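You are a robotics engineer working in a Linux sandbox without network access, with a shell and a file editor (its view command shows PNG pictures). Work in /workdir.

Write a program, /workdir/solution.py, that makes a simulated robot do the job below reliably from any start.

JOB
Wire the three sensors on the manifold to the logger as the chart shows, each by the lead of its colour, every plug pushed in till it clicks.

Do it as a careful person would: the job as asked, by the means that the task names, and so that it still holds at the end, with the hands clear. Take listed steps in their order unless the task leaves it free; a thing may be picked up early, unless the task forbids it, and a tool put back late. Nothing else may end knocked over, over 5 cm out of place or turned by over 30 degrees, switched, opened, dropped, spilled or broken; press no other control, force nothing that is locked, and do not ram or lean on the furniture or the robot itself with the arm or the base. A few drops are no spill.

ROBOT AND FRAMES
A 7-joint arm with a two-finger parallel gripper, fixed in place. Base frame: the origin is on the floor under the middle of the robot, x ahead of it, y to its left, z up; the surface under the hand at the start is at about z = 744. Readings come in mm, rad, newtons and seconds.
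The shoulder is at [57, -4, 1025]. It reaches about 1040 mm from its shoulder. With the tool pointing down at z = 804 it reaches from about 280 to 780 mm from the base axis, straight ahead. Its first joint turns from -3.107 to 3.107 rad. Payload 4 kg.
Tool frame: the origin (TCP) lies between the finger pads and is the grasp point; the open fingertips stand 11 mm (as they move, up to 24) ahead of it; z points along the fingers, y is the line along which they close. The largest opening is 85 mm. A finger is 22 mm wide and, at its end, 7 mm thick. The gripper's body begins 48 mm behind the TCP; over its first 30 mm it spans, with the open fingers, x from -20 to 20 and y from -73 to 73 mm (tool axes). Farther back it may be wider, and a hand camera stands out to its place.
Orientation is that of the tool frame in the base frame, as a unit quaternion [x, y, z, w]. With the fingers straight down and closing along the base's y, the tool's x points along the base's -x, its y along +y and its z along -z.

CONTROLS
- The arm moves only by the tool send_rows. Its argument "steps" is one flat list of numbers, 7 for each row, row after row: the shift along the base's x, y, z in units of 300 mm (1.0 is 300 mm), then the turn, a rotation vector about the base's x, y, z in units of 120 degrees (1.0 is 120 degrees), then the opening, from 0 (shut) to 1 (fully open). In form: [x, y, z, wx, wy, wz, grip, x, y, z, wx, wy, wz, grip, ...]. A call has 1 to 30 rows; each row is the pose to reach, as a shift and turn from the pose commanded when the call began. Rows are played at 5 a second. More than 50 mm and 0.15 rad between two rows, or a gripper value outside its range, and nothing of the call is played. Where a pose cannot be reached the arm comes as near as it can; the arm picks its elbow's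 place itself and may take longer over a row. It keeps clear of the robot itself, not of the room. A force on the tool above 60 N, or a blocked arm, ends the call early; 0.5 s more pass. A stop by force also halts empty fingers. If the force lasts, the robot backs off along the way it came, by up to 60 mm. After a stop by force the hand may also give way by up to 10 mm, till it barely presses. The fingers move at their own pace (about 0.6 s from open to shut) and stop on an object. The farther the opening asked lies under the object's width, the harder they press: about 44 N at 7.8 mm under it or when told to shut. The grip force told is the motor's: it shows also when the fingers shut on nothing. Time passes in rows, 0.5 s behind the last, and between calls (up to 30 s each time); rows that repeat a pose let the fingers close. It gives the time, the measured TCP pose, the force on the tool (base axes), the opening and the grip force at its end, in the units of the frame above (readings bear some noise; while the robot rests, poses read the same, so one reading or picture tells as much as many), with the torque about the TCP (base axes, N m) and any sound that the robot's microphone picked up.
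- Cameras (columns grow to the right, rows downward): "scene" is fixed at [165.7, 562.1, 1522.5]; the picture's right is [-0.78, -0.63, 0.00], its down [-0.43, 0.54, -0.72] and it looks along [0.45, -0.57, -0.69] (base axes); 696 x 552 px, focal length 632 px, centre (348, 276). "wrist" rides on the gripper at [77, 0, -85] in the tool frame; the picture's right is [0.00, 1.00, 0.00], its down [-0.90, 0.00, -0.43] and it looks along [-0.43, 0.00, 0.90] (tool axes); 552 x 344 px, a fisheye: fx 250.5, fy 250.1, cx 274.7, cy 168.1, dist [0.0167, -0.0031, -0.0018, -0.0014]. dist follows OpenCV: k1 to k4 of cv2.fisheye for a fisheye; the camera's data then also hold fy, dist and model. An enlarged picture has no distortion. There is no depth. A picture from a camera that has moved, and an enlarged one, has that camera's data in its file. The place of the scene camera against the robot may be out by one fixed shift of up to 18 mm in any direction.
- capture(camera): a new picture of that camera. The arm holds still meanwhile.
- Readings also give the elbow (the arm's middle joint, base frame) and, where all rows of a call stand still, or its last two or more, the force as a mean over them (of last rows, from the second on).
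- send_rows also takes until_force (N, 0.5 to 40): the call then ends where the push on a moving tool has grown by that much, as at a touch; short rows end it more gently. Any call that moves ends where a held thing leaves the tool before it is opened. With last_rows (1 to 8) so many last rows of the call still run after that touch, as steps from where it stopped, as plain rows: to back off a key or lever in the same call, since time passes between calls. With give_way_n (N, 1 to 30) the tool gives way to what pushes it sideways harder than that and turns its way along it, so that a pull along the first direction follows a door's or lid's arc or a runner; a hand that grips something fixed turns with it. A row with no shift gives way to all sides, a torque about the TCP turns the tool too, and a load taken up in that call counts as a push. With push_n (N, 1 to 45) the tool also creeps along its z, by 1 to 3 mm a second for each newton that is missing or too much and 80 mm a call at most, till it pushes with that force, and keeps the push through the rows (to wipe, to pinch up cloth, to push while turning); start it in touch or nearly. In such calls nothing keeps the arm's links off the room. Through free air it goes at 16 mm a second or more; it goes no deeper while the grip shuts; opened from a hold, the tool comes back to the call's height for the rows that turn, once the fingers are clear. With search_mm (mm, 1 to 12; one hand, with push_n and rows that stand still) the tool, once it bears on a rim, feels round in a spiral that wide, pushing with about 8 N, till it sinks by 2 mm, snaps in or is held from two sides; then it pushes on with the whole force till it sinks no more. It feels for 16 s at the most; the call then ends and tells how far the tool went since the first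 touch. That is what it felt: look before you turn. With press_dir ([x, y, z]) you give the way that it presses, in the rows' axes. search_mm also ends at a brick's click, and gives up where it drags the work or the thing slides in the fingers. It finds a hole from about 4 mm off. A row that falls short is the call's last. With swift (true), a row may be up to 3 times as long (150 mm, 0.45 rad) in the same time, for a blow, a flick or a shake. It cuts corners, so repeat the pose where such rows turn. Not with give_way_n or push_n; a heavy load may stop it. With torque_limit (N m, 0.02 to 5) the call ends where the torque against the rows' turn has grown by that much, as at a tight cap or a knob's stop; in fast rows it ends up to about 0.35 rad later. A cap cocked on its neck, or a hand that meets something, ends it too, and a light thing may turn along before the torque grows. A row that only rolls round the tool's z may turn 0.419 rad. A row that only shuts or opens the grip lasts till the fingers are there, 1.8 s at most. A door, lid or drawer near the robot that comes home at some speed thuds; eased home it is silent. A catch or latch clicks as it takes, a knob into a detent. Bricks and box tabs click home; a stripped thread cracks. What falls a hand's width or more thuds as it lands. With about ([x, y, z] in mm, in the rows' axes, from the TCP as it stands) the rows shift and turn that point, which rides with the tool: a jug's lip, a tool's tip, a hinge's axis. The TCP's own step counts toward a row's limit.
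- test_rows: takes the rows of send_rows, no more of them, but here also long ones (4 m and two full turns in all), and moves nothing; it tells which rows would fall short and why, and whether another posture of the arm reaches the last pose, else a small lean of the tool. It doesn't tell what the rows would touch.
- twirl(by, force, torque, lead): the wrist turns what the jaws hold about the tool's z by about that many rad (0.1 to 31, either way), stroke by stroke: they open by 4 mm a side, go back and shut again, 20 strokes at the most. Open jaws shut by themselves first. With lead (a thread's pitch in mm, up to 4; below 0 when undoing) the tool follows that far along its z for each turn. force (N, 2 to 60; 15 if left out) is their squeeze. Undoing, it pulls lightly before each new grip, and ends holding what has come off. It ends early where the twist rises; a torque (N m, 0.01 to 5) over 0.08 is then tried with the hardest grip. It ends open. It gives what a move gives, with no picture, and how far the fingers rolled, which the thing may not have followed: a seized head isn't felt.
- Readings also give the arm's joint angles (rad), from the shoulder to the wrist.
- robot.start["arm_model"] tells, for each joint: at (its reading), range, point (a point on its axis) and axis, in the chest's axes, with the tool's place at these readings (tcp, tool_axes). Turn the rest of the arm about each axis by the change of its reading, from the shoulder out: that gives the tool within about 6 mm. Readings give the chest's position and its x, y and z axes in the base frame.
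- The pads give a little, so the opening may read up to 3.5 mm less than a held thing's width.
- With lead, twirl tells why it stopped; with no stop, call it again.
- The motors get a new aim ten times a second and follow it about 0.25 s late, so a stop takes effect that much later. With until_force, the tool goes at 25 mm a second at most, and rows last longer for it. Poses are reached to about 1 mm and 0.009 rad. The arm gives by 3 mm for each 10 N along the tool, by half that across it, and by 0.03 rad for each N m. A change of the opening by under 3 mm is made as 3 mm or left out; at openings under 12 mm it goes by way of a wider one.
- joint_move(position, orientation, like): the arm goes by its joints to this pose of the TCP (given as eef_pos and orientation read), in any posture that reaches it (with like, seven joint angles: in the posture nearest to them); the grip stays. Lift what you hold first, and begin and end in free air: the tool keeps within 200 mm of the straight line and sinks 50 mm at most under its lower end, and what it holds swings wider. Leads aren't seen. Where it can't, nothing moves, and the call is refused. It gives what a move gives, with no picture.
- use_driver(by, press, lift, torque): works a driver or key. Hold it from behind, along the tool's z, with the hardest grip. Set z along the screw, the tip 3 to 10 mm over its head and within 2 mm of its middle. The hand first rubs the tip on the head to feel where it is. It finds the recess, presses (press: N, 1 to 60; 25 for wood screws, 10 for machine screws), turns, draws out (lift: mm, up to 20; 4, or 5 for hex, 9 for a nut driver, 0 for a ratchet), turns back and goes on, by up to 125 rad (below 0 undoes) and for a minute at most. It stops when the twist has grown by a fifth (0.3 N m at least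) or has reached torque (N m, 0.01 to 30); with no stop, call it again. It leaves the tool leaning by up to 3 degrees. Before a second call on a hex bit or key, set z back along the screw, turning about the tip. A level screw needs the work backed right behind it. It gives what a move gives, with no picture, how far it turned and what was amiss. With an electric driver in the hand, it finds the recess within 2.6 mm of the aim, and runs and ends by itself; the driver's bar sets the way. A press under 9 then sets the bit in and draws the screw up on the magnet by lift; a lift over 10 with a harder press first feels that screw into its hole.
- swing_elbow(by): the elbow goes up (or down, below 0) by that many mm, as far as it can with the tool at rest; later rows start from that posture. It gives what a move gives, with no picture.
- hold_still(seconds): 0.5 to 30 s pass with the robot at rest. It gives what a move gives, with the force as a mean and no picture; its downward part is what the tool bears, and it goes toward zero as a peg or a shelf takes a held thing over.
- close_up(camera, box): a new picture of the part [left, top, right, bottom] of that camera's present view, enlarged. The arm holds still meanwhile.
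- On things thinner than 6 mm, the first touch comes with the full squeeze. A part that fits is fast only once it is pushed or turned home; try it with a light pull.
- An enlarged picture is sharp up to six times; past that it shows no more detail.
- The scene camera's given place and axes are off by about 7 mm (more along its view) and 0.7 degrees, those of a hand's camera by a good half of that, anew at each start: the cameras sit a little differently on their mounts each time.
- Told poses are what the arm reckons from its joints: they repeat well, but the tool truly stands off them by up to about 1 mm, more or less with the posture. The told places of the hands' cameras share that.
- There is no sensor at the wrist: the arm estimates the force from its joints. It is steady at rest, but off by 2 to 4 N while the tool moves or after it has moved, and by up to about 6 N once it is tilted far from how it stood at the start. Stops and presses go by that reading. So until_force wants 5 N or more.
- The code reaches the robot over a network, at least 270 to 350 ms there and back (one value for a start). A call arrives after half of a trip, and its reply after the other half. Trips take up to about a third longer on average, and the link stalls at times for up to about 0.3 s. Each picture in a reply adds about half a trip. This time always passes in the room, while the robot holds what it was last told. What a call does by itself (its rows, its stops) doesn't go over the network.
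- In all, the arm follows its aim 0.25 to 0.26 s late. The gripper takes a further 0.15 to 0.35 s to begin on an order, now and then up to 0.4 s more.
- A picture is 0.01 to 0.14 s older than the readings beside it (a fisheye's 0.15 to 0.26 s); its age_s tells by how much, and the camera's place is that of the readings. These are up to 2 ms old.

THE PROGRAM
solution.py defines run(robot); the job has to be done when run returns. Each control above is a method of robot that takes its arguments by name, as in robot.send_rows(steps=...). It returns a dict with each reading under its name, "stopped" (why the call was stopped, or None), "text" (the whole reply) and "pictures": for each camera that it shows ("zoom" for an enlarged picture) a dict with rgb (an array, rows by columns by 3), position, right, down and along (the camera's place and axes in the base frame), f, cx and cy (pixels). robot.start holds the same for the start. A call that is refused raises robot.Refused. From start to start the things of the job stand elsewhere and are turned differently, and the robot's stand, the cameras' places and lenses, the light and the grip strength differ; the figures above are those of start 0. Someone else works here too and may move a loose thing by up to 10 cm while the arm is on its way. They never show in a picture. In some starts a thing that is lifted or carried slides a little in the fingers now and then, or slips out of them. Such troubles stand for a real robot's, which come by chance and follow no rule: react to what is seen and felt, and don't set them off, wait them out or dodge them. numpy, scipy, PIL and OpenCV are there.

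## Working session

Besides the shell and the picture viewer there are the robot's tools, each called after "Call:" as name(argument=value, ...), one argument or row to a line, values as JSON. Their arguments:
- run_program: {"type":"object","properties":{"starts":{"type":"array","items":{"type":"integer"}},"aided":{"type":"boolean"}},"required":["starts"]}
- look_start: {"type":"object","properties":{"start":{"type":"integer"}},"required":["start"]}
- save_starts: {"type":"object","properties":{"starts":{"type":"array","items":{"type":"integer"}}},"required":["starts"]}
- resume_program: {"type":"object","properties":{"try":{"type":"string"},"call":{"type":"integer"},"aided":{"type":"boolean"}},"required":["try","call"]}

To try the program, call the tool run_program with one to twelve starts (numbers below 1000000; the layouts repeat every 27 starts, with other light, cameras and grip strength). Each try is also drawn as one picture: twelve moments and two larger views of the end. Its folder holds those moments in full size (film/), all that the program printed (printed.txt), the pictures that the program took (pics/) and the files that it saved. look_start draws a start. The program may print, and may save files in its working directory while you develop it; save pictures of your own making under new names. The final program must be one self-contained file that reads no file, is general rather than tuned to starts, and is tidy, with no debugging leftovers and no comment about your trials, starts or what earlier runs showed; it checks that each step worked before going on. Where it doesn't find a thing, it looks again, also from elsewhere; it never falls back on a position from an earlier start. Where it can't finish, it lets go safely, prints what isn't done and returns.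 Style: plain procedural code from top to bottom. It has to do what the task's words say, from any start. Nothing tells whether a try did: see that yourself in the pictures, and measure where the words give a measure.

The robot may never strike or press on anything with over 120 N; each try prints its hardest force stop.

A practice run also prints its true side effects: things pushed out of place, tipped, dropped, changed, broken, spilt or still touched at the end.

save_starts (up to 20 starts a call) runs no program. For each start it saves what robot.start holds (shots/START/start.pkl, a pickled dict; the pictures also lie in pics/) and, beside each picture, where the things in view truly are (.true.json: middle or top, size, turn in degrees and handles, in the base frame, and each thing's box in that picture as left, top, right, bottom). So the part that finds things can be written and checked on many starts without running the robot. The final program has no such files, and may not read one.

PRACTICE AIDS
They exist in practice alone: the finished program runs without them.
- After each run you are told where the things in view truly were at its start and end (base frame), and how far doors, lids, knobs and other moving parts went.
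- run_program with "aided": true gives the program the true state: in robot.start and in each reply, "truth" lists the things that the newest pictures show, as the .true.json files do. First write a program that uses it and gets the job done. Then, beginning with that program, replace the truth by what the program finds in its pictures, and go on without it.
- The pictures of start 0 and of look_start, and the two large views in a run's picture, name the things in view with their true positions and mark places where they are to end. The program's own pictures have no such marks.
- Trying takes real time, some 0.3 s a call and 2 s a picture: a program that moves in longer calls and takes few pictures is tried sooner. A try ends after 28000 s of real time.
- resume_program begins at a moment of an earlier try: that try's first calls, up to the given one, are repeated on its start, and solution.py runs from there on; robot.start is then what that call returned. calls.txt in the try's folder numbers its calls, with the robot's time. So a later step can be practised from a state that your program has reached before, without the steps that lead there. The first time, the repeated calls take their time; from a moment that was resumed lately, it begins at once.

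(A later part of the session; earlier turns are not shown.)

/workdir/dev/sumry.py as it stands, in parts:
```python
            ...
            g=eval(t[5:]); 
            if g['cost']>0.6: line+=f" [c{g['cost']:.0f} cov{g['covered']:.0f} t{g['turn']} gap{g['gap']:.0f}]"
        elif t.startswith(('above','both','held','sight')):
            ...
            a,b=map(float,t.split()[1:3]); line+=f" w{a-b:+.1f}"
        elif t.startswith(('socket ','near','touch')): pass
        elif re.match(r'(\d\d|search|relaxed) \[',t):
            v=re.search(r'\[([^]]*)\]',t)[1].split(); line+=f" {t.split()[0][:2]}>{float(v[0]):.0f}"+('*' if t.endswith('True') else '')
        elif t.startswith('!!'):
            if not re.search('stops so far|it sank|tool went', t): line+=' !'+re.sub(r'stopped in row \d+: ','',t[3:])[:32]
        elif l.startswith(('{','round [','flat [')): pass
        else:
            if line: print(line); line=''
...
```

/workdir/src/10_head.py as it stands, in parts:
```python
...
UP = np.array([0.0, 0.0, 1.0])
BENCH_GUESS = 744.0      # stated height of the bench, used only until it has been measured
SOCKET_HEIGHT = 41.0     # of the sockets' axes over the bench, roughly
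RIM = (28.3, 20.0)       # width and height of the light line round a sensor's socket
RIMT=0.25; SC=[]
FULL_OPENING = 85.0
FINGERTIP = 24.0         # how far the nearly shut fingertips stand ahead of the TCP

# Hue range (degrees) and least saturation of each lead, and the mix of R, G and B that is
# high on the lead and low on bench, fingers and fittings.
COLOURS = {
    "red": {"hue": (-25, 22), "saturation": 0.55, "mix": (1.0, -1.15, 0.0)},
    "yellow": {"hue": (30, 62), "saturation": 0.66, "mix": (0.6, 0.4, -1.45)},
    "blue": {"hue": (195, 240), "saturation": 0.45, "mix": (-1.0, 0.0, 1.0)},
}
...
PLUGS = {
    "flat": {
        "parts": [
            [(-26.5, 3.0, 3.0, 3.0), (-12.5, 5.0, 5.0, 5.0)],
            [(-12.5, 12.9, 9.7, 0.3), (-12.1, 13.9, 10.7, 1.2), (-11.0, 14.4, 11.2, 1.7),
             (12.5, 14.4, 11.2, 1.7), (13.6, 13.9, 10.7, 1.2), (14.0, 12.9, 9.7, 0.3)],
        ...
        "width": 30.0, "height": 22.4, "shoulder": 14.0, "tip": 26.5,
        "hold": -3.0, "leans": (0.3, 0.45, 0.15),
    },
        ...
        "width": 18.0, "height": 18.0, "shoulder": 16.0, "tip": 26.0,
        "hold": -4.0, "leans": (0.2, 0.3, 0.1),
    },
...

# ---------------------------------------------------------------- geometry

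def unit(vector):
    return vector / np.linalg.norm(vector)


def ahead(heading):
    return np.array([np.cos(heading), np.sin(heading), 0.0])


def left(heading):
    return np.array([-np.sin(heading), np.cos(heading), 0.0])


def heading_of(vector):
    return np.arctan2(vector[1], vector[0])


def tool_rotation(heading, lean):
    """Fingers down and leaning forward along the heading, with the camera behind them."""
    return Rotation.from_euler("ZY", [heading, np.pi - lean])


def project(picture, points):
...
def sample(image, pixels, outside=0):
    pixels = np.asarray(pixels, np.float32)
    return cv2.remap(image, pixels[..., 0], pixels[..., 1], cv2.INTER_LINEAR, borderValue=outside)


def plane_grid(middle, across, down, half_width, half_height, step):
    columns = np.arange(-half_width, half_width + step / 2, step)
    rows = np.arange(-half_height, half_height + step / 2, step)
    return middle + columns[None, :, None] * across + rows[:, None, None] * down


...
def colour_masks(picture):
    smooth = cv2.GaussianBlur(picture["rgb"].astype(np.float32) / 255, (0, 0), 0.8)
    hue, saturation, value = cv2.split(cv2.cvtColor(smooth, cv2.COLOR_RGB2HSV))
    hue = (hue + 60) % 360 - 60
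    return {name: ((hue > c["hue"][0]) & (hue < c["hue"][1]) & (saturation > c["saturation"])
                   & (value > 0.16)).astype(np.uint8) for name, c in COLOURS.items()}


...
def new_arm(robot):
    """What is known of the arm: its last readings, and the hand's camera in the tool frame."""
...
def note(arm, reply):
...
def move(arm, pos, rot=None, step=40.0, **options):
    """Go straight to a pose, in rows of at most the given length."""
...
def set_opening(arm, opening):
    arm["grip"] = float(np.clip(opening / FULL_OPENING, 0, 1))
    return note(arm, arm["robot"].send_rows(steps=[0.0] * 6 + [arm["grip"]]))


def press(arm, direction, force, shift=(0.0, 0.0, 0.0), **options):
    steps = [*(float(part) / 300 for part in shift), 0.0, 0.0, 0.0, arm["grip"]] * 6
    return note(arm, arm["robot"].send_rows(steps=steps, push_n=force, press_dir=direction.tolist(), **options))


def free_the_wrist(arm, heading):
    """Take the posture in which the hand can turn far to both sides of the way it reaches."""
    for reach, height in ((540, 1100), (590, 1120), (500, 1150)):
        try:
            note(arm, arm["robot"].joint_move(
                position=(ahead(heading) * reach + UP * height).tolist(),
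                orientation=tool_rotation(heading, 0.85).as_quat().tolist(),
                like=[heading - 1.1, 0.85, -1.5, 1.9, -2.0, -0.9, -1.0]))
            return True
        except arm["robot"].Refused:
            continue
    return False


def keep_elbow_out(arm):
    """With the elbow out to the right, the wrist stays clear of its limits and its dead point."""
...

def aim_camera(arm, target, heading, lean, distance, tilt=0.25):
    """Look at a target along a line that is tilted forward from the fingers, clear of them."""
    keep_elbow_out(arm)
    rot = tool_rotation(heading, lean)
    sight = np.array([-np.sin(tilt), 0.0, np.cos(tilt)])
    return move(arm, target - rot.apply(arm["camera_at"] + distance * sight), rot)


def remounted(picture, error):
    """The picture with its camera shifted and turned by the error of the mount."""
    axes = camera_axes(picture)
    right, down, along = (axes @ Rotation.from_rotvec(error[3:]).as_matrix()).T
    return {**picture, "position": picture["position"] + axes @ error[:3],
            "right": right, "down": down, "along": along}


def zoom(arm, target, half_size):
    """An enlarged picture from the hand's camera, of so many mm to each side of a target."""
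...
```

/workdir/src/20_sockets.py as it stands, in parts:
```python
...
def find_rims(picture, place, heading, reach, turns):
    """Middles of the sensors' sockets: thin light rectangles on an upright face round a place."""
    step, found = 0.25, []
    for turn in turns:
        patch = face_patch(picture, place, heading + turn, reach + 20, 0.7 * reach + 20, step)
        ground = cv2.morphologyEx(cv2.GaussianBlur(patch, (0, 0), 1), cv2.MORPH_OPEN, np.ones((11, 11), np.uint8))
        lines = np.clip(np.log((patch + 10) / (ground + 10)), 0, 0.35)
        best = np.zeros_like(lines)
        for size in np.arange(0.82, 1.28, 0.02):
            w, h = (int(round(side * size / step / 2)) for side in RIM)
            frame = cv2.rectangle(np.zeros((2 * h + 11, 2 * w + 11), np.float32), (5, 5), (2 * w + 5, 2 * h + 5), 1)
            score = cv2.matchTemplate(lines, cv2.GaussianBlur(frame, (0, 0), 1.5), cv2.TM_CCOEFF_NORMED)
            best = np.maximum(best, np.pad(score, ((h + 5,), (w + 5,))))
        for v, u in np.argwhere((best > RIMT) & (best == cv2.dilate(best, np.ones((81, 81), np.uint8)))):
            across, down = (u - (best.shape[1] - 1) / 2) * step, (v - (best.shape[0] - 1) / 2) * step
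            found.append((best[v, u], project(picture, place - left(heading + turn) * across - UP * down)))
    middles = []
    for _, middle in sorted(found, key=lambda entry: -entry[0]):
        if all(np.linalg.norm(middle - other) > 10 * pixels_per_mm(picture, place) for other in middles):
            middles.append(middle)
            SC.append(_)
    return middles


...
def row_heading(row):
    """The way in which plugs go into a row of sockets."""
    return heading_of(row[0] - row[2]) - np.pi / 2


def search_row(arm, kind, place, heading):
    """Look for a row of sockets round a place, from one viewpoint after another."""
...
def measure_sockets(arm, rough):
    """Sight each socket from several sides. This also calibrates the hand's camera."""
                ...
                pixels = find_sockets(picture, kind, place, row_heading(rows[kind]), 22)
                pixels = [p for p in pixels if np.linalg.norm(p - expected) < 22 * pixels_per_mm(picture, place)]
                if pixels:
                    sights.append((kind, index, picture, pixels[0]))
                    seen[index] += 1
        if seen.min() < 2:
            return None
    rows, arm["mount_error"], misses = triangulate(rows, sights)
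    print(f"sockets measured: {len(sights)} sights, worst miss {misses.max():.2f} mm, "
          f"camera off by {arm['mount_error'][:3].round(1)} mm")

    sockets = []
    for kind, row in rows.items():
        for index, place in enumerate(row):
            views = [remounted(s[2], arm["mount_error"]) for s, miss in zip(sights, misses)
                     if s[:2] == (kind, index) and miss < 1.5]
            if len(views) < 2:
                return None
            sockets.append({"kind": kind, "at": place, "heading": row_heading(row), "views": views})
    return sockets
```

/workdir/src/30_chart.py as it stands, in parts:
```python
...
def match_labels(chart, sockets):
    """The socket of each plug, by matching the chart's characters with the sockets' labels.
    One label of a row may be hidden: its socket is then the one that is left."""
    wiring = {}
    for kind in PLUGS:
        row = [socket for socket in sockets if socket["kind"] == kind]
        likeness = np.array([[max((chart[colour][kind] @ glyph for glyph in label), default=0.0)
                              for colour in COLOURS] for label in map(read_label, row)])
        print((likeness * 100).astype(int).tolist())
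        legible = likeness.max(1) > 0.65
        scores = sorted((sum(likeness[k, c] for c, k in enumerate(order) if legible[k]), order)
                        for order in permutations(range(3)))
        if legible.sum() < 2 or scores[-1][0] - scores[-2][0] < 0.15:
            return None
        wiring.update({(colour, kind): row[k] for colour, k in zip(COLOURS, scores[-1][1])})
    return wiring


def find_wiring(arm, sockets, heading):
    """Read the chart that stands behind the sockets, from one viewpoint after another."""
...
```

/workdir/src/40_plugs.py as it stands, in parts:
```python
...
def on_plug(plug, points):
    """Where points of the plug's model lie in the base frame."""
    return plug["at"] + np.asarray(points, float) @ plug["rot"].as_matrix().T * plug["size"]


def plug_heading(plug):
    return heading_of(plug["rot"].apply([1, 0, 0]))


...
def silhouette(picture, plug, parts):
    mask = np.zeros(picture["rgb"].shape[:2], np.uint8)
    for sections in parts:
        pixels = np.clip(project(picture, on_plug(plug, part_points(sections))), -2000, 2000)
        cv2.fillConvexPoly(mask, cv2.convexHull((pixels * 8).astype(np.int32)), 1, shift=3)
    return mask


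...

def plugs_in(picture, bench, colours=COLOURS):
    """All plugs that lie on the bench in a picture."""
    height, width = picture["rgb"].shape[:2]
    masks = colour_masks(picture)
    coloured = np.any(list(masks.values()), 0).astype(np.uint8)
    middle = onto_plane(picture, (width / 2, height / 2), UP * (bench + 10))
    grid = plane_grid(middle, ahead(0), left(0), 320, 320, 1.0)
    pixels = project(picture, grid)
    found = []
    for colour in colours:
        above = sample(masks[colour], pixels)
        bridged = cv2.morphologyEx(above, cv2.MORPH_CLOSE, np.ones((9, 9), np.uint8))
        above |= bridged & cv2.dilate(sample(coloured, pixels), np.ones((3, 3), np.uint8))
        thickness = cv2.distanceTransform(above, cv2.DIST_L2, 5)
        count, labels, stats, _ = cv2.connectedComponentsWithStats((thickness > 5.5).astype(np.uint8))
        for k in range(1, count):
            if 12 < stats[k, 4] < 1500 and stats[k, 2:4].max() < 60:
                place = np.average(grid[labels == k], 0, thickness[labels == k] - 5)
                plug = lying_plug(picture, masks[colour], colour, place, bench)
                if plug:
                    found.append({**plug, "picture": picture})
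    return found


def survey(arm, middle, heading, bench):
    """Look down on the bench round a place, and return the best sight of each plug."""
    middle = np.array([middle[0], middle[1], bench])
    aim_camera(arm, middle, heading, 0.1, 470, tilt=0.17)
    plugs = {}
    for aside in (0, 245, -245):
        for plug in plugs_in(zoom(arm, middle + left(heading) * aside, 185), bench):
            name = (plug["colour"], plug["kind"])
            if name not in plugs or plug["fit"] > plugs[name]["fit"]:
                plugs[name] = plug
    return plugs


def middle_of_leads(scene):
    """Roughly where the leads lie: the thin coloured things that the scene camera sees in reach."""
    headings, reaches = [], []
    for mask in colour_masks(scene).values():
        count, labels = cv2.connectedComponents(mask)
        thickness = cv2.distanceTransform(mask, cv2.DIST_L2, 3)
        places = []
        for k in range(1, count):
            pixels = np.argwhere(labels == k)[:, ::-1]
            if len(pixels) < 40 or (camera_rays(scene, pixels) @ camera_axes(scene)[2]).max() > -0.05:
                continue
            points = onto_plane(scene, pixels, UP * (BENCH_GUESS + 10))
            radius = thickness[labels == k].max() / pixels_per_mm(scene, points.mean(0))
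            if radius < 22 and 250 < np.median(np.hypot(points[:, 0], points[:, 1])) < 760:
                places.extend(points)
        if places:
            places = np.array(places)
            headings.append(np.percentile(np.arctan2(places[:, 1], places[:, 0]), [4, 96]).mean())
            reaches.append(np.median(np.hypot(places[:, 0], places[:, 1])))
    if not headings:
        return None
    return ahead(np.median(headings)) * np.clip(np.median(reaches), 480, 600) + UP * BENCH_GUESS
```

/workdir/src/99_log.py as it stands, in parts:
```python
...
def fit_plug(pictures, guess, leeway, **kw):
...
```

```bash
cd /workdir && python - <<'E'
s=open('src/10_head.py').read()
s=s.replace("RIMT=0.25; SC=[]\n","")
s=s.replace('''FINGERTIP = 24.0         # how far the nearly shut fingertips stand ahead of the TCP
''','''FINGERTIP = 24.0         # how far the nearly shut fingertips stand ahead of the TCP
SHOULDER = np.array([57.0, -4.0, 1025.0])
HAND_LENGTH = 309.0      # from the wrist's middle to the TCP
WRIST_REACH = (265.0, 715.0)
''')
s=s.replace('"leans": (0.3, 0.45, 0.15)','"leans": (0.45, 0.3, 0.55, 0.15)').replace('"leans": (0.2, 0.3, 0.1)','"leans": (0.25, 0.15, 0.35, 0.08)')
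a=s.index('def press(arm'); b=s.index('def free_the_wrist')
s=s[:a]+'''def press(arm, direction, force, shift=np.zeros(3), turn=np.zeros(3), **options):
    """Push along a direction with a force, after a small shift and turn."""
    row = [*(shift / 300).tolist(), *(turn / np.radians(120)).tolist(), arm["grip"]]
    return note(arm, arm["robot"].send_rows(steps=row * 6, push_n=force, press_dir=direction.tolist(), **options))


def out_of_reach(pos, rot):
    """By how much a pose lies too far from the shoulder, or too near to it."""
    distance = np.linalg.norm(pos - rot.apply([0, 0, HAND_LENGTH]) - SHOULDER)
    return max(0.0, WRIST_REACH[0] - distance, distance - WRIST_REACH[1])


'''+s[b:]
a=s.index('def aim_camera'); b=s.index('def remounted')
s=s[:a]+'''def share_wrist_load(arm):
    """Swing the elbow till two wrist joints share a forward push; one alone is too weak for it."""
    for _ in range(3):
        roll, pitch, twist = arm["joints"][4:]
        if abs(np.sin(twist) * np.sin(pitch)) > 0.76 and roll > -2.55:
            note(arm, arm["robot"].swing_elbow(by=30))
        elif np.cos(twist) > 0.78:
            note(arm, arm["robot"].swing_elbow(by=-45))


def aim_camera(arm, target, heading, lean, distance, tilt=0.25):
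    """Look at a target along a line that is tilted forward from the fingers, clear of them."""
    keep_elbow_out(arm)
    sight = np.array([-np.sin(tilt), 0.0, np.cos(tilt)])
    rots = [tool_rotation(heading, lean + more) for more in (0, 0.08, -0.08, 0.16, -0.16, 0.24)]
    poses = [(target - rot.apply(arm["camera_at"] + distance * sight), rot) for rot in rots]
    move(arm, *min(poses, key=lambda pose: out_of_reach(*pose)))


'''+s[b:]
open('src/10_head.py','w').write(s)

s=open('src/20_sockets.py').read()
s=s.replace("best > RIMT","best > 0.5").replace("            SC.append(_)\n","")
a=s.index('    print(f"sockets measured'); b=s.index('    sockets = []')
s=s[:a]+'''    dbg(f"sockets measured: {len(sights)} sights, worst miss {misses.max():.2f} mm, camera off by {arm['mount_error'][:3].round(1)} mm")

'''+s[b:]
open('src/20_sockets.py','w').write(s)
s=open('src/30_chart.py').read()
s=s.replace("        print((likeness * 100).astype(int).tolist())\n","")
open('src/30_chart.py','w').write(s)

s=open('src/40_plugs.py').read()
a=s.index('def survey'); b=s.index('def middle_of_leads')
s=s[:a]+'''def before_faces(place, sockets):
    """How far a place lies in front of the face of the nearest socket."""
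    socket = min(sockets, key=lambda s: np.linalg.norm(s["at"] - place))
    return (socket["at"] - place) @ ahead(socket["heading"])


def survey(arm, middle, heading, lean, sockets):
    """Look down on the bench round a place on it, and return the best sight of each plug."""
    aim_camera(arm, middle, heading, lean, 470, tilt=0.17)
    plugs = {}
    for aside in (0, 245, -245):
        for plug in plugs_in(zoom(arm, middle + left(heading) * aside, 185), middle[2]):
            name = (plug["colour"], plug["kind"])
            if sockets and gap_to(plug["at"][None], fixtures(sockets)) < 4:
                continue
            if name not in plugs or plug["fit"] > plugs[name]["fit"]:
                plugs[name] = plug
    return plugs


def find_plugs(arm, middle, heading, names, sockets=()):
    """Look for the named plugs from one viewpoint after another, till all of them are seen."""
    plugs = {}
    for swing, forward, turn, lean in BENCH_VIEWS:
        place = Rotation.from_euler("z", swing).apply(middle + ahead(heading) * forward)
        seen = survey(arm, place, heading + swing + turn, lean, sockets)
        plugs = {**{name: seen[name] for name in names if name in seen}, **plugs}
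        if len(plugs) == len(names):
            break
        dbg("  missing", [n for n in names if n not in plugs])
    return plugs


'''+s[b:]
s=s.replace("def plugs_in(picture, bench, colours=COLOURS):","def plugs_in(picture, bench):").replace("for colour in colours:","for colour in COLOURS:")
open('src/40_plugs.py','w').write(s)
s=open('src/10_head.py').read()
s=s.replace('''

# ---------------------------------------------------------------- geometry''','''
# Views of the bench, as (swing about the base, shift forward, turn, lean).
BENCH_VIEWS = ((0, 0, 0, 0.1), (0, 30, 0, 0.5), (0.4, 0, 0, 0.1), (-0.4, 0, 0, 0.1), (0, -130, 0, 0.05),
               (0, 60, 0.5, 0.55), (0, 60, -0.5, 0.55))


# ---------------------------------------------------------------- geometry''',1)
open('src/10_head.py','w').write(s)
E
cat > src/50_take.py <<'E'
# ---------------------------------------------------------------- taking a plug

def box(middle, heading, half_sizes):
    return {"middle": middle, "axes": Rotation.from_euler("z", heading).as_matrix(), "half": np.array(half_sizes)}


def fixtures(sockets):
    """Boxes round the logger, and round the manifold and its hoses."""
    boxes = []
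    for kind, steps in (("round", [(-2, 50)]), ("flat", [(-2, 17), (40, 105)])):
        first, middle, last = (socket for socket in sockets if socket["kind"] == kind)
        heading, width = middle["heading"], 0.85 * np.linalg.norm(first["at"] - last["at"])
        boxes += [box(middle["at"] + ahead(heading) * (behind + 200), heading, (200, width, top))
                  for behind, top in steps]
    return boxes


def obstacles(sockets):
    """Boxes round the fixtures and round the plugs that are in."""
    return fixtures(sockets) + [box(socket["at"] - ahead(socket["heading"]) * 22, socket["heading"], (22, 15, 12))
                                for socket in sockets if socket["filled"]]


def gap_to(points, boxes):
    return min((np.abs((points - b["middle"]) @ b["axes"]) - b["half"]).max(1).min() for b in boxes)


def hand_points(opening):
    """Points on the outside of the fingers, their links and the camera, in the tool frame."""
    profile = ((11, opening / 2 + 7, FINGERTIP), (11, opening / 2 + 9, 5), (12, opening / 2 + 12, -14),
               (18, opening / 2 + 28, -30), (20, 62, -50), (20, 68, -78))
    return np.array([(x * front, y * side, z) for x, y, z in profile for front in (-1, 1) for side in (-1, 0, 1)]
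                    + [(x, y, -70) for x in (70, 105) for y in (-28, 0, 28)])


def clutter_round(plug):
    """Spots a millimetre apart that leads and other plugs cover round a plug, apart from its own cord."""
    picture, heading = plug["picture"], plug_heading(plug)
    cord = [(-58.0, 8.0, 8.0, 8.0), (-25.0, 3.5, 3.5, 3.5)]
    own = silhouette(picture, {**plug, "size": plug["size"] * 1.08}, PLUGS[plug["kind"]]["parts"] + [cord])
    others = np.any(list(colour_masks(picture).values()), 0) & (cv2.dilate(own, np.ones((3, 3), np.uint8)) == 0)
    grid = plane_grid(plug["at"] - UP * 5, ahead(heading), left(heading), 65, 50, 1.0)
    return grid[sample(others.astype(np.float32), project(picture, grid)) > 0.5]


def plan_grip(plug, sockets, by_tail=False):
    """The grip that best keeps the hand off leads and fixtures, and in reach. Its cost is 0 at best.
    A hand that is turned against the plug turns the plug as it shuts."""
    shape, size, spots, boxes = PLUGS[plug["kind"]], plug["size"], clutter_round(plug), obstacles(sockets)
    heading, bench_heading = plug_heading(plug), sockets[0]["heading"]
    width, holds = shape["width"] * size, shape["hold"] * size + np.array([0, -3, 2])
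    if by_tail:
        width, holds = 10.0, np.array([-25, -32, -40]) * size
        heading += np.pi * (np.cos(heading - bench_heading) < 0)
    grips = []
    for turn, hold, play, lean in product((0, 0.2, -0.2, 0.4, -0.4, 0.6, -0.6), holds, (14, 8), shape["leans"]):
        opening = width / np.cos(turn) + 24 * abs(np.tan(turn)) + play
        point = plug["at"] + plug["rot"].apply([hold, 0, 0])
        along, across = (np.abs((spots - point) @ way(heading + turn)) for way in (ahead, left))
        covered = np.count_nonzero((along < 13) & (across < opening / 2 + 8))
        over_bench = 5.0 if covered > 15 else 1.5
        sunk = (shape["height"] * size / 2 - over_bench - 11 * np.sin(lean)) / np.cos(lean)
        rot = tool_rotation(heading + turn, lean)
        pos = point - rot.apply([0, 0, FINGERTIP - sunk])
        gap = gap_to(pos + rot.apply(hand_points(opening)), boxes)
        cost = (covered / 20 + 15 * abs(turn) + 0.3 * abs(hold - holds[0]) + 0.1 * (14 - play)
                + 4 * abs(lean - shape["leans"][0]) + 1.5 * max(0.0, shape["sunk"] - sunk)
                + 2 * max(0.0, 5 - gap) + 30 * (gap < 0) + out_of_reach(pos, rot)
                + 30 * (np.cos(heading + turn - bench_heading) < 0))
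        grips.append({"pos": pos, "rot": rot, "heading": heading + turn, "opening": opening, "cost": cost})
        dbg(grips[-1].update(covered=covered, turn=turn, lean=lean, hold=hold, gap=gap), end="", sep="") if 0 else grips[-1].update(covered=covered, turn=turn, lean=lean, hold=hold, gap=gap)
    return min(grips, key=lambda grip: grip["cost"])


def in_tool(arm, plug):
    back = arm["rot"].inv()
    return {**plug, "at": back.apply(plug["at"] - arm["pos"]), "rot": back * plug["rot"]}


def in_base(arm, held):
    return {**held, "at": arm["pos"] + arm["rot"].apply(held["at"]), "rot": arm["rot"] * held["rot"]}


def measure_plug(arm, plug, sockets):
    """Look at a plug from above and then from over the grip. None if it isn't where it was."""
    aim_camera(arm, plug["at"], heading_of(unit(plug["at"] * [1, 1, 0]) + ahead(sockets[0]["heading"])),
               0.08, 290, tilt=0.02)
    above = zoom(arm, plug["at"], 65)
    plug = fit_plug([above], {**plug, "picture": above}, (6, 6, 1.5, 0.02, 0.04, 0.3, 0.03))
    dbg("  above [0]", round(plug["fit"], 2))
    if plug["fit"] < 0.45:
        return None
    grip = plan_grip(plug, sockets)
    move(arm, grip["pos"] + UP * 90, grip["rot"])
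    plug = fit_plug([above, zoom(arm, plug["at"], 40)], plug, (3, 3, 3, 0.04, 0.08, 0.1, 0.03))
    dbg("  both", plug["at"].round(1), plug["rot"].as_euler("ZYX", degrees=True).round(1), round(plug["size"], 3), round(plug["fit"], 2))
    return plug if plug["fit"] > 0.45 else None


def close_in(arm, grip):
    """Lower the open hand into a grip and shut it there. False if it met something on the way."""
    dbg("  grip", {k: round(float(v), 2) for k, v in grip.items() if k not in ("pos", "rot")})
    arm["grip"] = grip["opening"] / FULL_OPENING
    move(arm, grip["pos"] + UP * 40, grip["rot"], step=20)
    if move(arm, grip["pos"], grip["rot"], step=5, until_force=7)["stopped"]:
        move(arm, arm["pos"] + UP * 0.7)
    dbg("  down", (arm["pos"] - grip["pos"]).round(1))
    if np.linalg.norm(arm["pos"] - grip["pos"]) > 4.5:
        return False
    set_opening(arm, 0)
    return True


def let_go(arm):
    """Open the fingers a little, and raise the hand clear."""
    if arm["grip"] == 0:
        set_opening(arm, arm["opening"] + 14)
    move(arm, arm["pos"] + UP * 35, step=15)
    move(arm, arm["pos"] + UP * 95)


def holds(arm, plug):
    """Whether the fingers stand as far apart as the plug is wide."""
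    return -4.0 < arm["opening"] - PLUGS[plug["kind"]]["width"] * plug["size"] < 2.0


def take_plug(arm, plug, grip):
    """Grip a measured plug. Returns its pose in the tool frame, or None if it isn't well held."""
    if not close_in(arm, grip):
        return None
    dbg("  shut", arm["opening"], round(PLUGS[plug["kind"]]["width"] * plug["size"], 1))
    if not holds(arm, plug):
        return None
    held = in_tool(arm, {**plug, "rot": Rotation.from_euler("z", grip["heading"])})
    guess = in_base(arm, {**held, "at": held["at"] * [1, 0, 1]})
    # One picture doesn't tell size from distance. The fingers gauge a flat plug; a round one
    # sinks into the pads, so it is taken to lie as high as it was measured.
    leeway = (4, 0.7, 0.3, 0.02, 0.03, 0.03, 0.02)
    if plug["kind"] == "flat":
        guess["size"], leeway = 1.01 * arm["opening"] / PLUGS["flat"]["width"], (4, 0.7, 1.0, 0.02, 0.05, 0.03, 0.004)
    seen = fit_plug([zoom(arm, guess["at"], 32)], guess, leeway)
    dbg("  held", guess["rot"].inv().apply(seen["at"] - guess["at"]).round(1), np.degrees((guess["rot"].inv() * seen["rot"]).as_rotvec()).round(1), round(seen["size"], 3), round(seen["fit"], 2))
    return in_tool(arm, seen) if seen["fit"] > 0.4 else None


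E
cat > src/60_insert.py <<'E'
# ---------------------------------------------------------------- carrying and plugging in

def carry(arm, held, at, heading, **options):
    """Bring the held plug to a place, level and pointing along a heading. False if it was stopped."""
    rot = Rotation.from_euler("z", heading) * held["rot"].inv()
    return not move(arm, at - rot.apply(held["at"]), rot, **options)["stopped"]


def carry_over(arm, held, place, heading, sockets):
    """Lift the held plug over the leads and bring it above a place, clear of the fixtures.
    False if it slipped out or its cord caught on something."""
    plug, forward = in_base(arm, held), ahead(heading)
    limit = min(socket["at"] @ forward for socket in sockets) - 62
    start, end = (np.array([x, y, sockets[0]["at"][2] + 22]) for x, y, _ in (plug["at"], place))
    stops = [(start, plug_heading(plug))]
    stops += [(point - forward * max(0.0, point @ forward - limit), heading) for point in (start, end)]
    return all(carry(arm, held, *stop, step=20, until_force=15) and holds(arm, held) for stop in stops)


def lower_to_bench(arm, held, sockets):
    lying = sockets[0]["at"][2] - SOCKET_HEIGHT + PLUGS[held["kind"]]["height"] / 2
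    move(arm, arm["pos"] + UP * (lying + 1.5 - in_base(arm, held)["at"][2]), step=5, until_force=7)


def before(socket, plug, gap):
    """Where a plug's middle is when its tip stands a gap before a socket."""
    return socket["at"] - ahead(socket["heading"]) * (PLUGS[plug["kind"]]["tip"] * plug["size"] + gap)


def tip_offset(arm, held, socket):
    """Where the held plug's tip is against a socket's mouth: inward, to the left and up."""
    tip = on_plug(in_base(arm, held), [PLUGS[held["kind"]]["tip"], 0, 0])
    return Rotation.from_euler("z", -socket["heading"]).apply(tip - socket["at"])


def sight_held(arm, held):
    """See how the plug sits in the fingers now. None if it can't be plugged in like that."""
    guess = in_base(arm, held)
    seen = fit_plug([zoom(arm, guess["at"], 32)], guess, (4, 0.5, 3, 0.01, 0.2, 0.02, 0.002))
    dbg("  sight", guess["rot"].inv().apply(seen["at"] - guess["at"]).round(1), np.degrees((guess["rot"].inv() * seen["rot"]).as_rotvec()).round(1), round(seen["fit"], 2))
    held = in_tool(arm, seen)
    axis = held["rot"].apply([1, 0, 0])
    room = PLUGS[held["kind"]]["shoulder"] * held["size"] - ([-11, 0, FINGERTIP] - held["at"]) @ axis
    dbg("  room", round(room, 1), round(axis[2], 2))
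    return held if seen["fit"] > 0.4 and room > 2.0 and 0.0 < axis[2] < 0.62 else None


def push_home(arm, held, socket):
    """Feel the plug into its socket and push, harder each time, till it snaps. Between the pushes
    the hand gives way sideways and turns back straight, so that the plug doesn't jam."""
    forward, straight = ahead(socket["heading"]), arm["rot"]
    arm["snapped"] = False
    reply = press(arm, forward, 12)
    dbg("  12", tip_offset(arm, held, socket).round(1), reply["force"], arm["snapped"])
    if not arm["snapped"] and tip_offset(arm, held, socket)[0] < 4.5:
        reply = press(arm, forward, 14, search_mm=5)
        dbg("  search", tip_offset(arm, held, socket).round(1))
    entry = tip_offset(arm, held, socket)
    for force in (20, 27, 33, 39, 45, 45):
        offset = tip_offset(arm, held, socket)
        if arm["snapped"] or offset[0] < 3 or np.linalg.norm((offset - entry)[1:]) > 4 or not holds(arm, held):
            break
        aside = reply["force"] - forward * (reply["force"] @ forward)
        reply = press(arm, forward, force, 0.25 * aside, np.clip((straight * arm["rot"].inv()).as_rotvec(), -0.03, 0.03))
        dbg(" ", force, tip_offset(arm, held, socket).round(1), reply["force"], arm["snapped"])
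    reply = press(arm, forward, 1)
    dbg("  relaxed", tip_offset(arm, held, socket).round(1), reply["force"], np.round(arm["joints"][4:], 1))
    return arm["snapped"]


def plug_in(arm, held, socket):
    """Line the held plug up with the socket ahead of it and push it home. True if it snapped."""
    heading = socket["heading"]
    carry(arm, held, before(socket, held, 30), heading, step=15)
    share_wrist_load(arm)
    for _ in range(3):
        held = sight_held(arm, held) if holds(arm, held) else None
        if held is None:
            return False
        carry(arm, held, before(socket, held, 7), heading, step=10)
        carry(arm, held, before(socket, held, 4), heading)
        dbg("  near", tip_offset(arm, held, socket).round(1))
        carry(arm, held, before(socket, held, -4), heading, step=1.5, until_force=6)
        dbg("  touch", tip_offset(arm, held, socket).round(1))
        if holds(arm, held) and push_home(arm, held, socket):
            return True
        move(arm, arm["pos"] - ahead(heading) * 35, step=8)
    return False


def plug_in_socket(picture, name, socket):
    """The plug, if a picture shows it in its socket, with how far it stands out of home."""
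    home = socket["at"] - ahead(socket["heading"]) * PLUGS[name[1]]["shoulder"] * socket["size"]
    guess = {"colour": name[0], "kind": name[1], "size": socket["size"], "at": home,
             "rot": Rotation.from_euler("z", socket["heading"]), "picture": picture}
    plug = fit_plug([picture], guess, (5, 1.0, 0.5, 0.02, 0.04, 0.04, 0.01))
    dbg("  check", name, guess["rot"].inv().apply(plug["at"] - home).round(1), round(plug["fit"], 2))
    return {**plug, "out": (home - plug["at"]) @ ahead(socket["heading"])} if plug["fit"] > 0.5 else None


def look_at_socket(arm, name, socket):
    aim_camera(arm, socket["at"], socket["heading"], 0.25, 270, tilt=0.1)
    return plug_in_socket(zoom(arm, socket["at"] - ahead(socket["heading"]) * 18, 42), name, socket)


def push_again(arm, plug, socket, sockets):
    """Grip a plug that sits loose in its socket and push it home. True if it snapped."""
    shape = PLUGS[plug["kind"]]
    rot = tool_rotation(socket["heading"], shape["leans"][0])
    pos = on_plug(plug, [shape["hold"] - 2, 0, 0]) - rot.apply([0, 0, FINGERTIP - 6])
    move(arm, pos + UP * 90, rot)
    held = take_plug(arm, plug, {"pos": pos, "rot": rot, "heading": socket["heading"],
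                                 "opening": shape["width"] * plug["size"] + 14})
    snapped = held is not None and push_home(arm, held, socket)
    if held is not None and not snapped:
        move(arm, arm["pos"] - ahead(socket["heading"]) * 35, step=8)
        snapped = plug_in(arm, held, socket)
    if not snapped and held is not None and holds(arm, held):
        lower_to_bench(arm, held, sockets)
    let_go(arm)
    return snapped


def connect(arm, plug, socket, sockets, spot, only_move):
    """Take a plug from the bench and plug it in; else lay it on a free spot. True if it snapped."""
    plug = measure_plug(arm, plug, sockets)
    if plug is None:
        return False
    held, snapped = take_plug(arm, plug, plan_grip(plug, sockets)), False
    if held is not None:
        free = only_move or carry_over(arm, held, before(socket, held, 30), socket["heading"], sockets)
        snapped = free and not only_move and plug_in(arm, held, socket)
        if free and not snapped and holds(arm, held):
            carry_over(arm, held, spot, socket["heading"], sockets)
        if not snapped and holds(arm, held):
            lower_to_bench(arm, held, sockets)
    let_go(arm)
    return snapped


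def drag_clear(arm, plug, spot, sockets):
    """Take a plug that can't be gripped by its tail, and draw it toward a free spot."""
    grip, heading = plan_grip(plug, sockets, by_tail=True), sockets[0]["heading"]
    move(arm, grip["pos"] + UP * 130, grip["rot"])
    if close_in(arm, grip):
        back = -ahead(heading) * max(0.0, 85 - before_faces(plug["at"], sockets))
        onward = (spot - plug["at"] - back) * [1, 1, 0]
        turn = np.clip(heading_of(ahead(heading - plug_heading(plug))), -1.3, 1.3)
        dbg("  drag", arm["opening"], back.round(), onward.round(), round(turn, 2))
        move(arm, arm["pos"] + back + UP * 4, step=10, until_force=10)
        move(arm, arm["pos"] + onward * min(1.0, 45 / np.linalg.norm(onward)),
             Rotation.from_euler("z", turn) * arm["rot"], step=10, until_force=10)
    let_go(arm)


E
cat > src/70_run.py <<'E'
# ---------------------------------------------------------------- the job

def find_rig(arm):
    """Find the leads, and from them the two rows of sockets behind them."""
    middle = middle_of_leads(arm["robot"].start["pictures"]["scene"])
    if middle is None:
        middle = ahead(heading_of(arm["pos"])) * 540 + UP * BENCH_GUESS
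    free_the_wrist(arm, heading_of(middle))
    plugs = find_plugs(arm, middle, heading_of(middle), list(product(COLOURS, PLUGS)))
    if {kind for _, kind in plugs} != set(PLUGS):
        return None
    groups = {kind: np.mean([p["at"] for p in plugs.values() if p["kind"] == kind], 0) for kind in PLUGS}
    across = np.cross(groups["flat"] - groups["round"], UP)
    heading = heading_of(across * np.sign(across @ middle))
    rough = {}
    for kind in ("round", "flat"):
        place = groups[kind] * [1, 1, 0] + ahead(heading) * 120 + UP * (BENCH_GUESS + SOCKET_HEIGHT)
        rough[kind] = search_row(arm, kind, place, heading)
        if rough[kind] is None:
            return None
        heading = row_heading(rough[kind])
    return measure_sockets(arm, rough)


def in_the_way(plug, socket):
    """From 0 to 1, how badly a lying plug would be covered by the plug and cord in a socket."""
    inward, aside, _ = Rotation.from_euler("z", -socket["heading"]).apply(plug["at"] - socket["at"])
    return np.interp(abs(aside), (30, 55), (1, 0)) * np.interp(-inward, (60, 85, 150), (1, 0.25, 0))


def choose_plug(plugs, wiring, sockets, failures):
    """The plug to take next, and whether another one lies right under its socket."""
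    costs, covers = {}, {}
    for name, plug in plugs.items():
        covers[name] = max((in_the_way(plugs[other], wiring[name]) for other in plugs if other != name), default=0)
        hinders = max((in_the_way(plug, wiring[other]) for other in plugs if other != name), default=0)
        costs[name] = (min(plan_grip(plug, sockets)["cost"], HARD_GRIP) + 30 * covers[name] - 8 * hinders
                       + before_faces(plug["at"], sockets) / 60 + 6 * failures[name])
    name = min(costs, key=costs.get)
    dbg({"-".join(n): round(float(c), 1) for n, c in costs.items()})
    return name, covers[name] > 0.6


def free_spot(socket, others):
    """A place on the bench in front of a socket, clear of other plugs."""
    spots = [socket["at"] - ahead(socket["heading"]) * out + left(socket["heading"]) * aside
             for aside in (0, 30, -30) for out in (105, 85, 130)]
    return max(spots, key=lambda spot: min([65, *(np.linalg.norm((spot - p["at"])[:2]) for p in others)]))


def wire_up(arm, wiring, sockets):
    """Plug in the loose plugs one by one, looking at the bench anew for each."""
    heading = sockets[0]["heading"]
    middle = np.mean([socket["at"] for socket in sockets], 0) - ahead(heading) * 125 - UP * SOCKET_HEIGHT
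    failures = dict.fromkeys(wiring, 0)
    while names := [name for name, socket in wiring.items() if not socket["filled"] and failures[name] < 8]:
        plugs = find_plugs(arm, middle, heading, names, sockets)
        if not plugs:
            return
        name, covers = choose_plug(plugs, wiring, sockets, failures)
        plug, socket = plugs.pop(name), wiring[name]
        dbg(name, plug["at"].round(), covers, failures[name])
        spot = free_spot(socket, plugs.values())
        socket["size"] = plug["size"]
        if plan_grip(plug, sockets)["cost"] > HARD_GRIP or failures[name] % 3 == 2:
            drag_clear(arm, plug, spot, sockets)
        else:
            socket["filled"] = connect(arm, plug, socket, sockets, spot, covers and failures[name] == 0)
            if not socket["filled"] and (loose := look_at_socket(arm, name, socket)):
                socket["filled"] = push_again(arm, loose, socket, sockets)
        failures[name] += 1


def check_wiring(arm, wiring, sockets):
    """See that each plug still sits home in its socket, and push home what has come loose."""
    for name, socket in sorted(wiring.items(), key=lambda item: heading_of(item[1]["at"])):
        plug = look_at_socket(arm, name, socket)
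        if plug is None:
            socket["filled"] = False
        elif plug["out"] > 3.5 or not socket["filled"]:
            socket["filled"] = push_again(arm, plug, socket, sockets)


def do_job(arm):
    """Returns what isn't done."""
    sockets = find_rig(arm)
    if sockets is None:
        return ["the leads and sockets were not found, so nothing is wired"]
    dbg(*(f"{s['kind']} {s['at'].round(1)} {np.degrees(s['heading']):.1f} {len(s['views'])}" for s in sockets), sep="\n")
    dbg(end=save_cal(arm, sockets))
    wiring = find_wiring(arm, sockets, sockets[0]["heading"])
    if wiring is None:
        return ["the chart and the labels could not be read, so nothing is wired"]
    for _ in range(3):
        wire_up(arm, wiring, sockets)
        check_wiring(arm, wiring, sockets)
        if all(socket["filled"] for socket in sockets):
            break
    return [f"the {colour} lead's {kind} plug is not in" for (colour, kind), socket in wiring.items()
            if not socket["filled"]]


def run(robot):
    arm = new_arm(robot)
    try:
        undone = do_job(arm)
    except robot.Refused as refusal:
        undone = [f"the wiring was broken off, as a call was refused: {refusal}"]
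    let_go(arm)
    print("Not done: " + "; ".join(undone) if undone else "Done: all six plugs snapped in and sit as the chart shows.")
E
python - <<'E'
s=open('/workdir/src/10_head.py').read()
s=s.replace('"hold": -3.0, ','"hold": -3.0, "sunk": 2.0, ').replace('"hold": -4.0, ','"hold": -4.0, "sunk": 4.5, ')
s=s.replace("WRIST_REACH = (265.0, 715.0)\n","WRIST_REACH = (265.0, 715.0)\nHARD_GRIP = 20.0         # cost of a grip above which the plug is drawn clear first\n")
open('/workdir/src/10_head.py','w').write(s)
s=open('/workdir/src/20_sockets.py').read()
s=s.replace('''"heading": row_heading(row), "views": views})''','''"heading": row_heading(row), "views": views,
                            "size": 1.03, "filled": False})''')
open('/workdir/src/20_sockets.py','w').write(s)
s=open('/workdir/src/50_take.py').read()
a=s.index("        dbg(grips[-1]"); b=s.index("    return min(grips")
s=s[:a]+"        dbg(end=grips[-1].update(covered=covered, turn=turn, lean=lean, hold=hold, gap=gap) or '')\n"+s[b:]
open('/workdir/src/50_take.py','w').write(s)
s=open('/workdir/src/99_log.py').read()
s+='''

dbg = print
def save_cal(arm, sockets):
    import pickle
    pickle.dump({'sockets':[{k:v for k,v in s.items() if k!='views'} for s in sockets],'mount':arm['mount_error']},open('cal.pkl','wb'))
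    return ""
'''
open('/workdir/src/99_log.py','w').write(s)
s=open('/workdir/dev/sumry.py').read()
s=s.replace("if g['cost']>0.6:","if g.get('cost',0)>1.5:")
s=s.replace("        elif t.startswith(('socket ','near','touch')): pass","""        elif t.startswith(('socket ','near','touch')): pass
        elif t.startswith('room'):
            if float(t.split()[1])<3: line+=' '+t
        elif t.startswith('drag'): line+=' '+re.sub(' +',' ',t)
        elif t.startswith('missing'): line+=' miss'+''.join(a[0]+b[0] for a,b in eval(t[8:]))
        elif t.startswith('check'):
            m=re.match(r"check \\('(\\w+)', '(\\w+)'\\) \\[ *(\\S+)",t); line+=f" ck{m[1][0]}{m[2][0]}{float(m[3]):+.1f}/{t.split()[-1][1:]}\"""")
open('/workdir/dev/sumry.py','w').write(s)
E
./mk.sh 99_log.py && python -c "import solution" && python -m pyflakes solution.py 2>/dev/null | head
```

```text
(no output)
```

Call:
run_program(
  starts=[6,20,8,18,22,16],
)

```text
start 6: the program ran to its end; ended at 423 s after 245 calls; force stops 0; side effects: none; picture: runs/017_start6/film.png
truly, at the start (base frame, mm): red calibration lead middle [337.0, 230.0, 675.0]; red sensor plug middle [416.0, 509.0, 745.0], turned -94.0 degrees; red logger plug middle [463.0, -26.0, 743.0], turned -89.0 degrees; yellow calibration lead middle [478.0, 265.0, 736.0]; yellow sensor plug middle [519.0, 518.0, 744.0], turned -56.0 degrees; yellow logger plug middle [609.0, 135.0, 742.0], turned -43.0 degrees; blue calibration lead middle [476.0, 257.0, 736.0]; blue sensor plug middle [549.0, 368.0, 744.0], turned -85.0 degrees; blue logger plug middle [551.0, 175.0, 742.0], turned -66.0 degrees
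truly, at the end (base frame, mm): red calibration lead middle [442.0, 273.0, 744.0]; red sensor plug middle [598.0, 539.0, 773.0], turned -87.0 degrees; red logger plug middle [619.0, 71.0, 775.0], turned -86.0 degrees; yellow calibration lead middle [520.0, 204.0, 748.0]; yellow sensor plug middle [603.0, 430.0, 774.0], turned -86.0 degrees; yellow logger plug middle [623.0, -2.0, 775.0], turned -87.0 degrees; blue calibration lead middle [532.0, 233.0, 752.0]; blue sensor plug middle [609.0, 323.0, 774.0], turned -87.0 degrees; blue logger plug middle [615.0, 144.0, 776.0], turned -88.0 degrees
Done: all six plugs snapped in and sit as the chart shows.

start 20: the program ran to its end; ended at 399 s after 242 calls; force stops 0; side effects: none; picture: runs/017_start20/film.png
truly, at the start (base frame, mm): red calibration lead middle [368.0, 350.0, 746.0]; red sensor plug middle [444.0, 647.0, 753.0], turned -79.0 degrees; red logger plug middle [554.0, 71.0, 751.0], turned -101.0 degrees; yellow calibration lead middle [305.0, 339.0, 745.0]; yellow sensor plug middle [367.0, 527.0, 754.0], turned -58.0 degrees; yellow logger plug middle [486.0, 231.0, 751.0], turned -70.0 degrees; blue calibration lead middle [430.0, 193.0, 745.0]; blue sensor plug middle [454.0, 305.0, 753.0], turned -55.0 degrees; blue logger plug middle [554.0, 142.0, 751.0], turned -64.0 degrees
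truly, at the end (base frame, mm): red calibration lead middle [377.0, 372.0, 755.0]; red sensor plug middle [455.0, 661.0, 784.0], turned -75.0 degrees; red logger plug middle [570.0, 202.0, 784.0], turned -75.0 degrees; yellow calibration lead middle [451.0, 323.0, 758.0]; yellow sensor plug middle [483.0, 552.0, 784.0], turned -76.0 degrees; yellow logger plug middle [588.0, 131.0, 784.0], turned -76.0 degrees; blue calibration lead middle [454.0, 340.0, 762.0]; blue sensor plug middle [510.0, 442.0, 784.0], turned -76.0 degrees; blue logger plug middle [552.0, 274.0, 784.0], turned -76.0 degrees
Done: all six plugs snapped in and sit as the chart shows.

start 8: the program ran to its end; ended at 386 s after 248 calls; force stops 0; side effects: none; picture: runs/017_start8/film.png
truly, at the start (base frame, mm): red calibration lead middle [431.0, 257.0, 746.0]; red sensor plug middle [587.0, 486.0, 756.0], turned -140.0 degrees; red logger plug middle [452.0, -113.0, 753.0], turned -149.0 degrees; yellow calibration lead middle [461.0, 154.0, 746.0]; yellow sensor plug middle [558.0, 389.0, 756.0], turned -77.0 degrees; yellow logger plug middle [568.0, -35.0, 753.0], turned -75.0 degrees; blue calibration lead middle [505.0, 121.0, 747.0]; blue sensor plug middle [516.0, 228.0, 756.0], turned -75.0 degrees; blue logger plug middle [612.0, 112.0, 753.0], turned -20.0 degrees
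truly, at the end (base frame, mm): red calibration lead middle [457.0, 225.0, 754.0]; red sensor plug middle [615.0, 490.0, 786.0], turned -90.0 degrees; red logger plug middle [613.0, 17.0, 786.0], turned -90.0 degrees; yellow calibration lead middle [514.0, 160.0, 757.0]; yellow sensor plug middle [615.0, 377.0, 786.0], turned -90.0 degrees; yellow logger plug middle [613.0, -55.0, 786.0], turned -91.0 degrees; blue calibration lead middle [533.0, 179.0, 763.0]; blue sensor plug middle [614.0, 265.0, 786.0], turned -90.0 degrees; blue logger plug middle [614.0, 90.0, 786.0], turned -90.0 degrees
Done: all six plugs snapped in and sit as the chart shows.

start 18: the program ran to its end; ended at 453 s after 251 calls; force stops 0; side effects: none; picture: runs/017_start18/film.png
truly, at the start (base frame, mm): red calibration lead middle [463.0, 79.0, 757.0]; red sensor plug middle [621.0, 346.0, 759.0], turned -96.0 degrees; red logger plug middle [506.0, -181.0, 756.0], turned -102.0 degrees; yellow calibration lead middle [357.0, 69.0, 751.0]; yellow sensor plug middle [444.0, 280.0, 759.0], turned -82.0 degrees; yellow logger plug middle [483.0, -108.0, 756.0], turned -82.0 degrees; blue calibration lead middle [367.0, -33.0, 750.0]; blue sensor plug middle [474.0, 44.0, 759.0], turned -108.0 degrees; blue logger plug middle [402.0, -163.0, 756.0], turned -113.0 degrees
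truly, at the end (base frame, mm): red calibration lead middle [541.0, 131.0, 769.0]; red sensor plug middle [638.0, 330.0, 789.0], turned -101.0 degrees; red logger plug middle [553.0, -134.0, 788.0], turned -101.0 degrees; yellow calibration lead middle [490.0, 23.0, 764.0]; yellow sensor plug middle [617.0, 220.0, 789.0], turned -100.0 degrees; yellow logger plug middle [540.0, -204.0, 789.0], turned -101.0 degrees; blue calibration lead middle [502.0, 44.0, 764.0]; blue sensor plug middle [597.0, 110.0, 790.0], turned -101.0 degrees; blue logger plug middle [566.0, -64.0, 789.0], turned -100.0 degrees
Done: all six plugs snapped in and sit as the chart shows.

start 22: the program ran to its end; ended at 72 s after 61 calls; force stops 0; side effects: none; picture: runs/017_start22/film.png
truly, at the start (base frame, mm): red calibration lead middle [378.0, 161.0, 752.0]; red sensor plug middle [554.0, 442.0, 761.0], turned -81.0 degrees; red logger plug middle [444.0, -140.0, 759.0], turned -81.0 degrees; yellow calibration lead middle [388.0, 158.0, 752.0]; yellow sensor plug middle [489.0, 367.0, 761.0], turned -84.0 degrees; yellow logger plug middle [475.0, 6.0, 759.0], turned -54.0 degrees; blue calibration lead middle [423.0, 195.0, 753.0]; blue sensor plug middle [477.0, 317.0, 761.0], turned -66.0 degrees; blue logger plug middle [520.0, 135.0, 759.0], turned -63.0 degrees
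truly, at the end (base frame, mm): red calibration lead middle [378.0, 161.0, 752.0]; red sensor plug middle [554.0, 442.0, 761.0], turned -81.0 degrees; red logger plug middle [444.0, -140.0, 759.0], turned -81.0 degrees; yellow calibration lead middle [388.0, 158.0, 752.0]; yellow sensor plug middle [489.0, 367.0, 761.0], turned -84.0 degrees; yellow logger plug middle [475.0, 6.0, 759.0], turned -54.0 degrees; blue calibration lead middle [423.0, 195.0, 753.0]; blue sensor plug middle [477.0, 317.0, 761.0], turned -66.0 degrees; blue logger plug middle [520.0, 135.0, 759.0], turned -63.0 degrees
Not done: the leads and sockets were not found, so nothing is wired

start 16: the program ran to its end; ended at 464 s after 279 calls; force stops 0; side effects: none; picture: runs/017_start16/film.png
truly, at the start (base frame, mm): red calibration lead middle [487.0, 199.0, 746.0]; red sensor plug middle [614.0, 463.0, 755.0], turned -95.0 degrees; red logger plug middle [644.0, -58.0, 753.0], turned -81.0 degrees; yellow calibration lead middle [496.0, 188.0, 746.0]; yellow sensor plug middle [581.0, 391.0, 755.0], turned -90.0 degrees; yellow logger plug middle [602.0, -1.0, 753.0], turned -77.0 degrees; blue calibration lead middle [545.0, 166.0, 747.0]; blue sensor plug middle [628.0, 285.0, 755.0], turned -76.0 degrees; blue logger plug middle [584.0, 56.0, 753.0], turned -100.0 degrees
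truly, at the end (base frame, mm): red calibration lead middle [488.0, 212.0, 755.0]; red sensor plug middle [635.0, 462.0, 784.0], turned -87.0 degrees; red logger plug middle [655.0, -5.0, 788.0], turned -87.0 degrees; yellow calibration lead middle [606.0, 128.0, 775.0]; yellow sensor plug middle [640.0, 354.0, 784.0], turned -85.0 degrees; yellow logger plug middle [659.0, -80.0, 787.0], turned -86.0 degrees; blue calibration lead middle [582.0, 153.0, 769.0]; blue sensor plug middle [647.0, 248.0, 784.0], turned -87.0 degrees; blue logger plug middle [650.0, 70.0, 788.0], turned -87.0 degrees
Done: all six plugs snapped in and sit as the chart shows.
```

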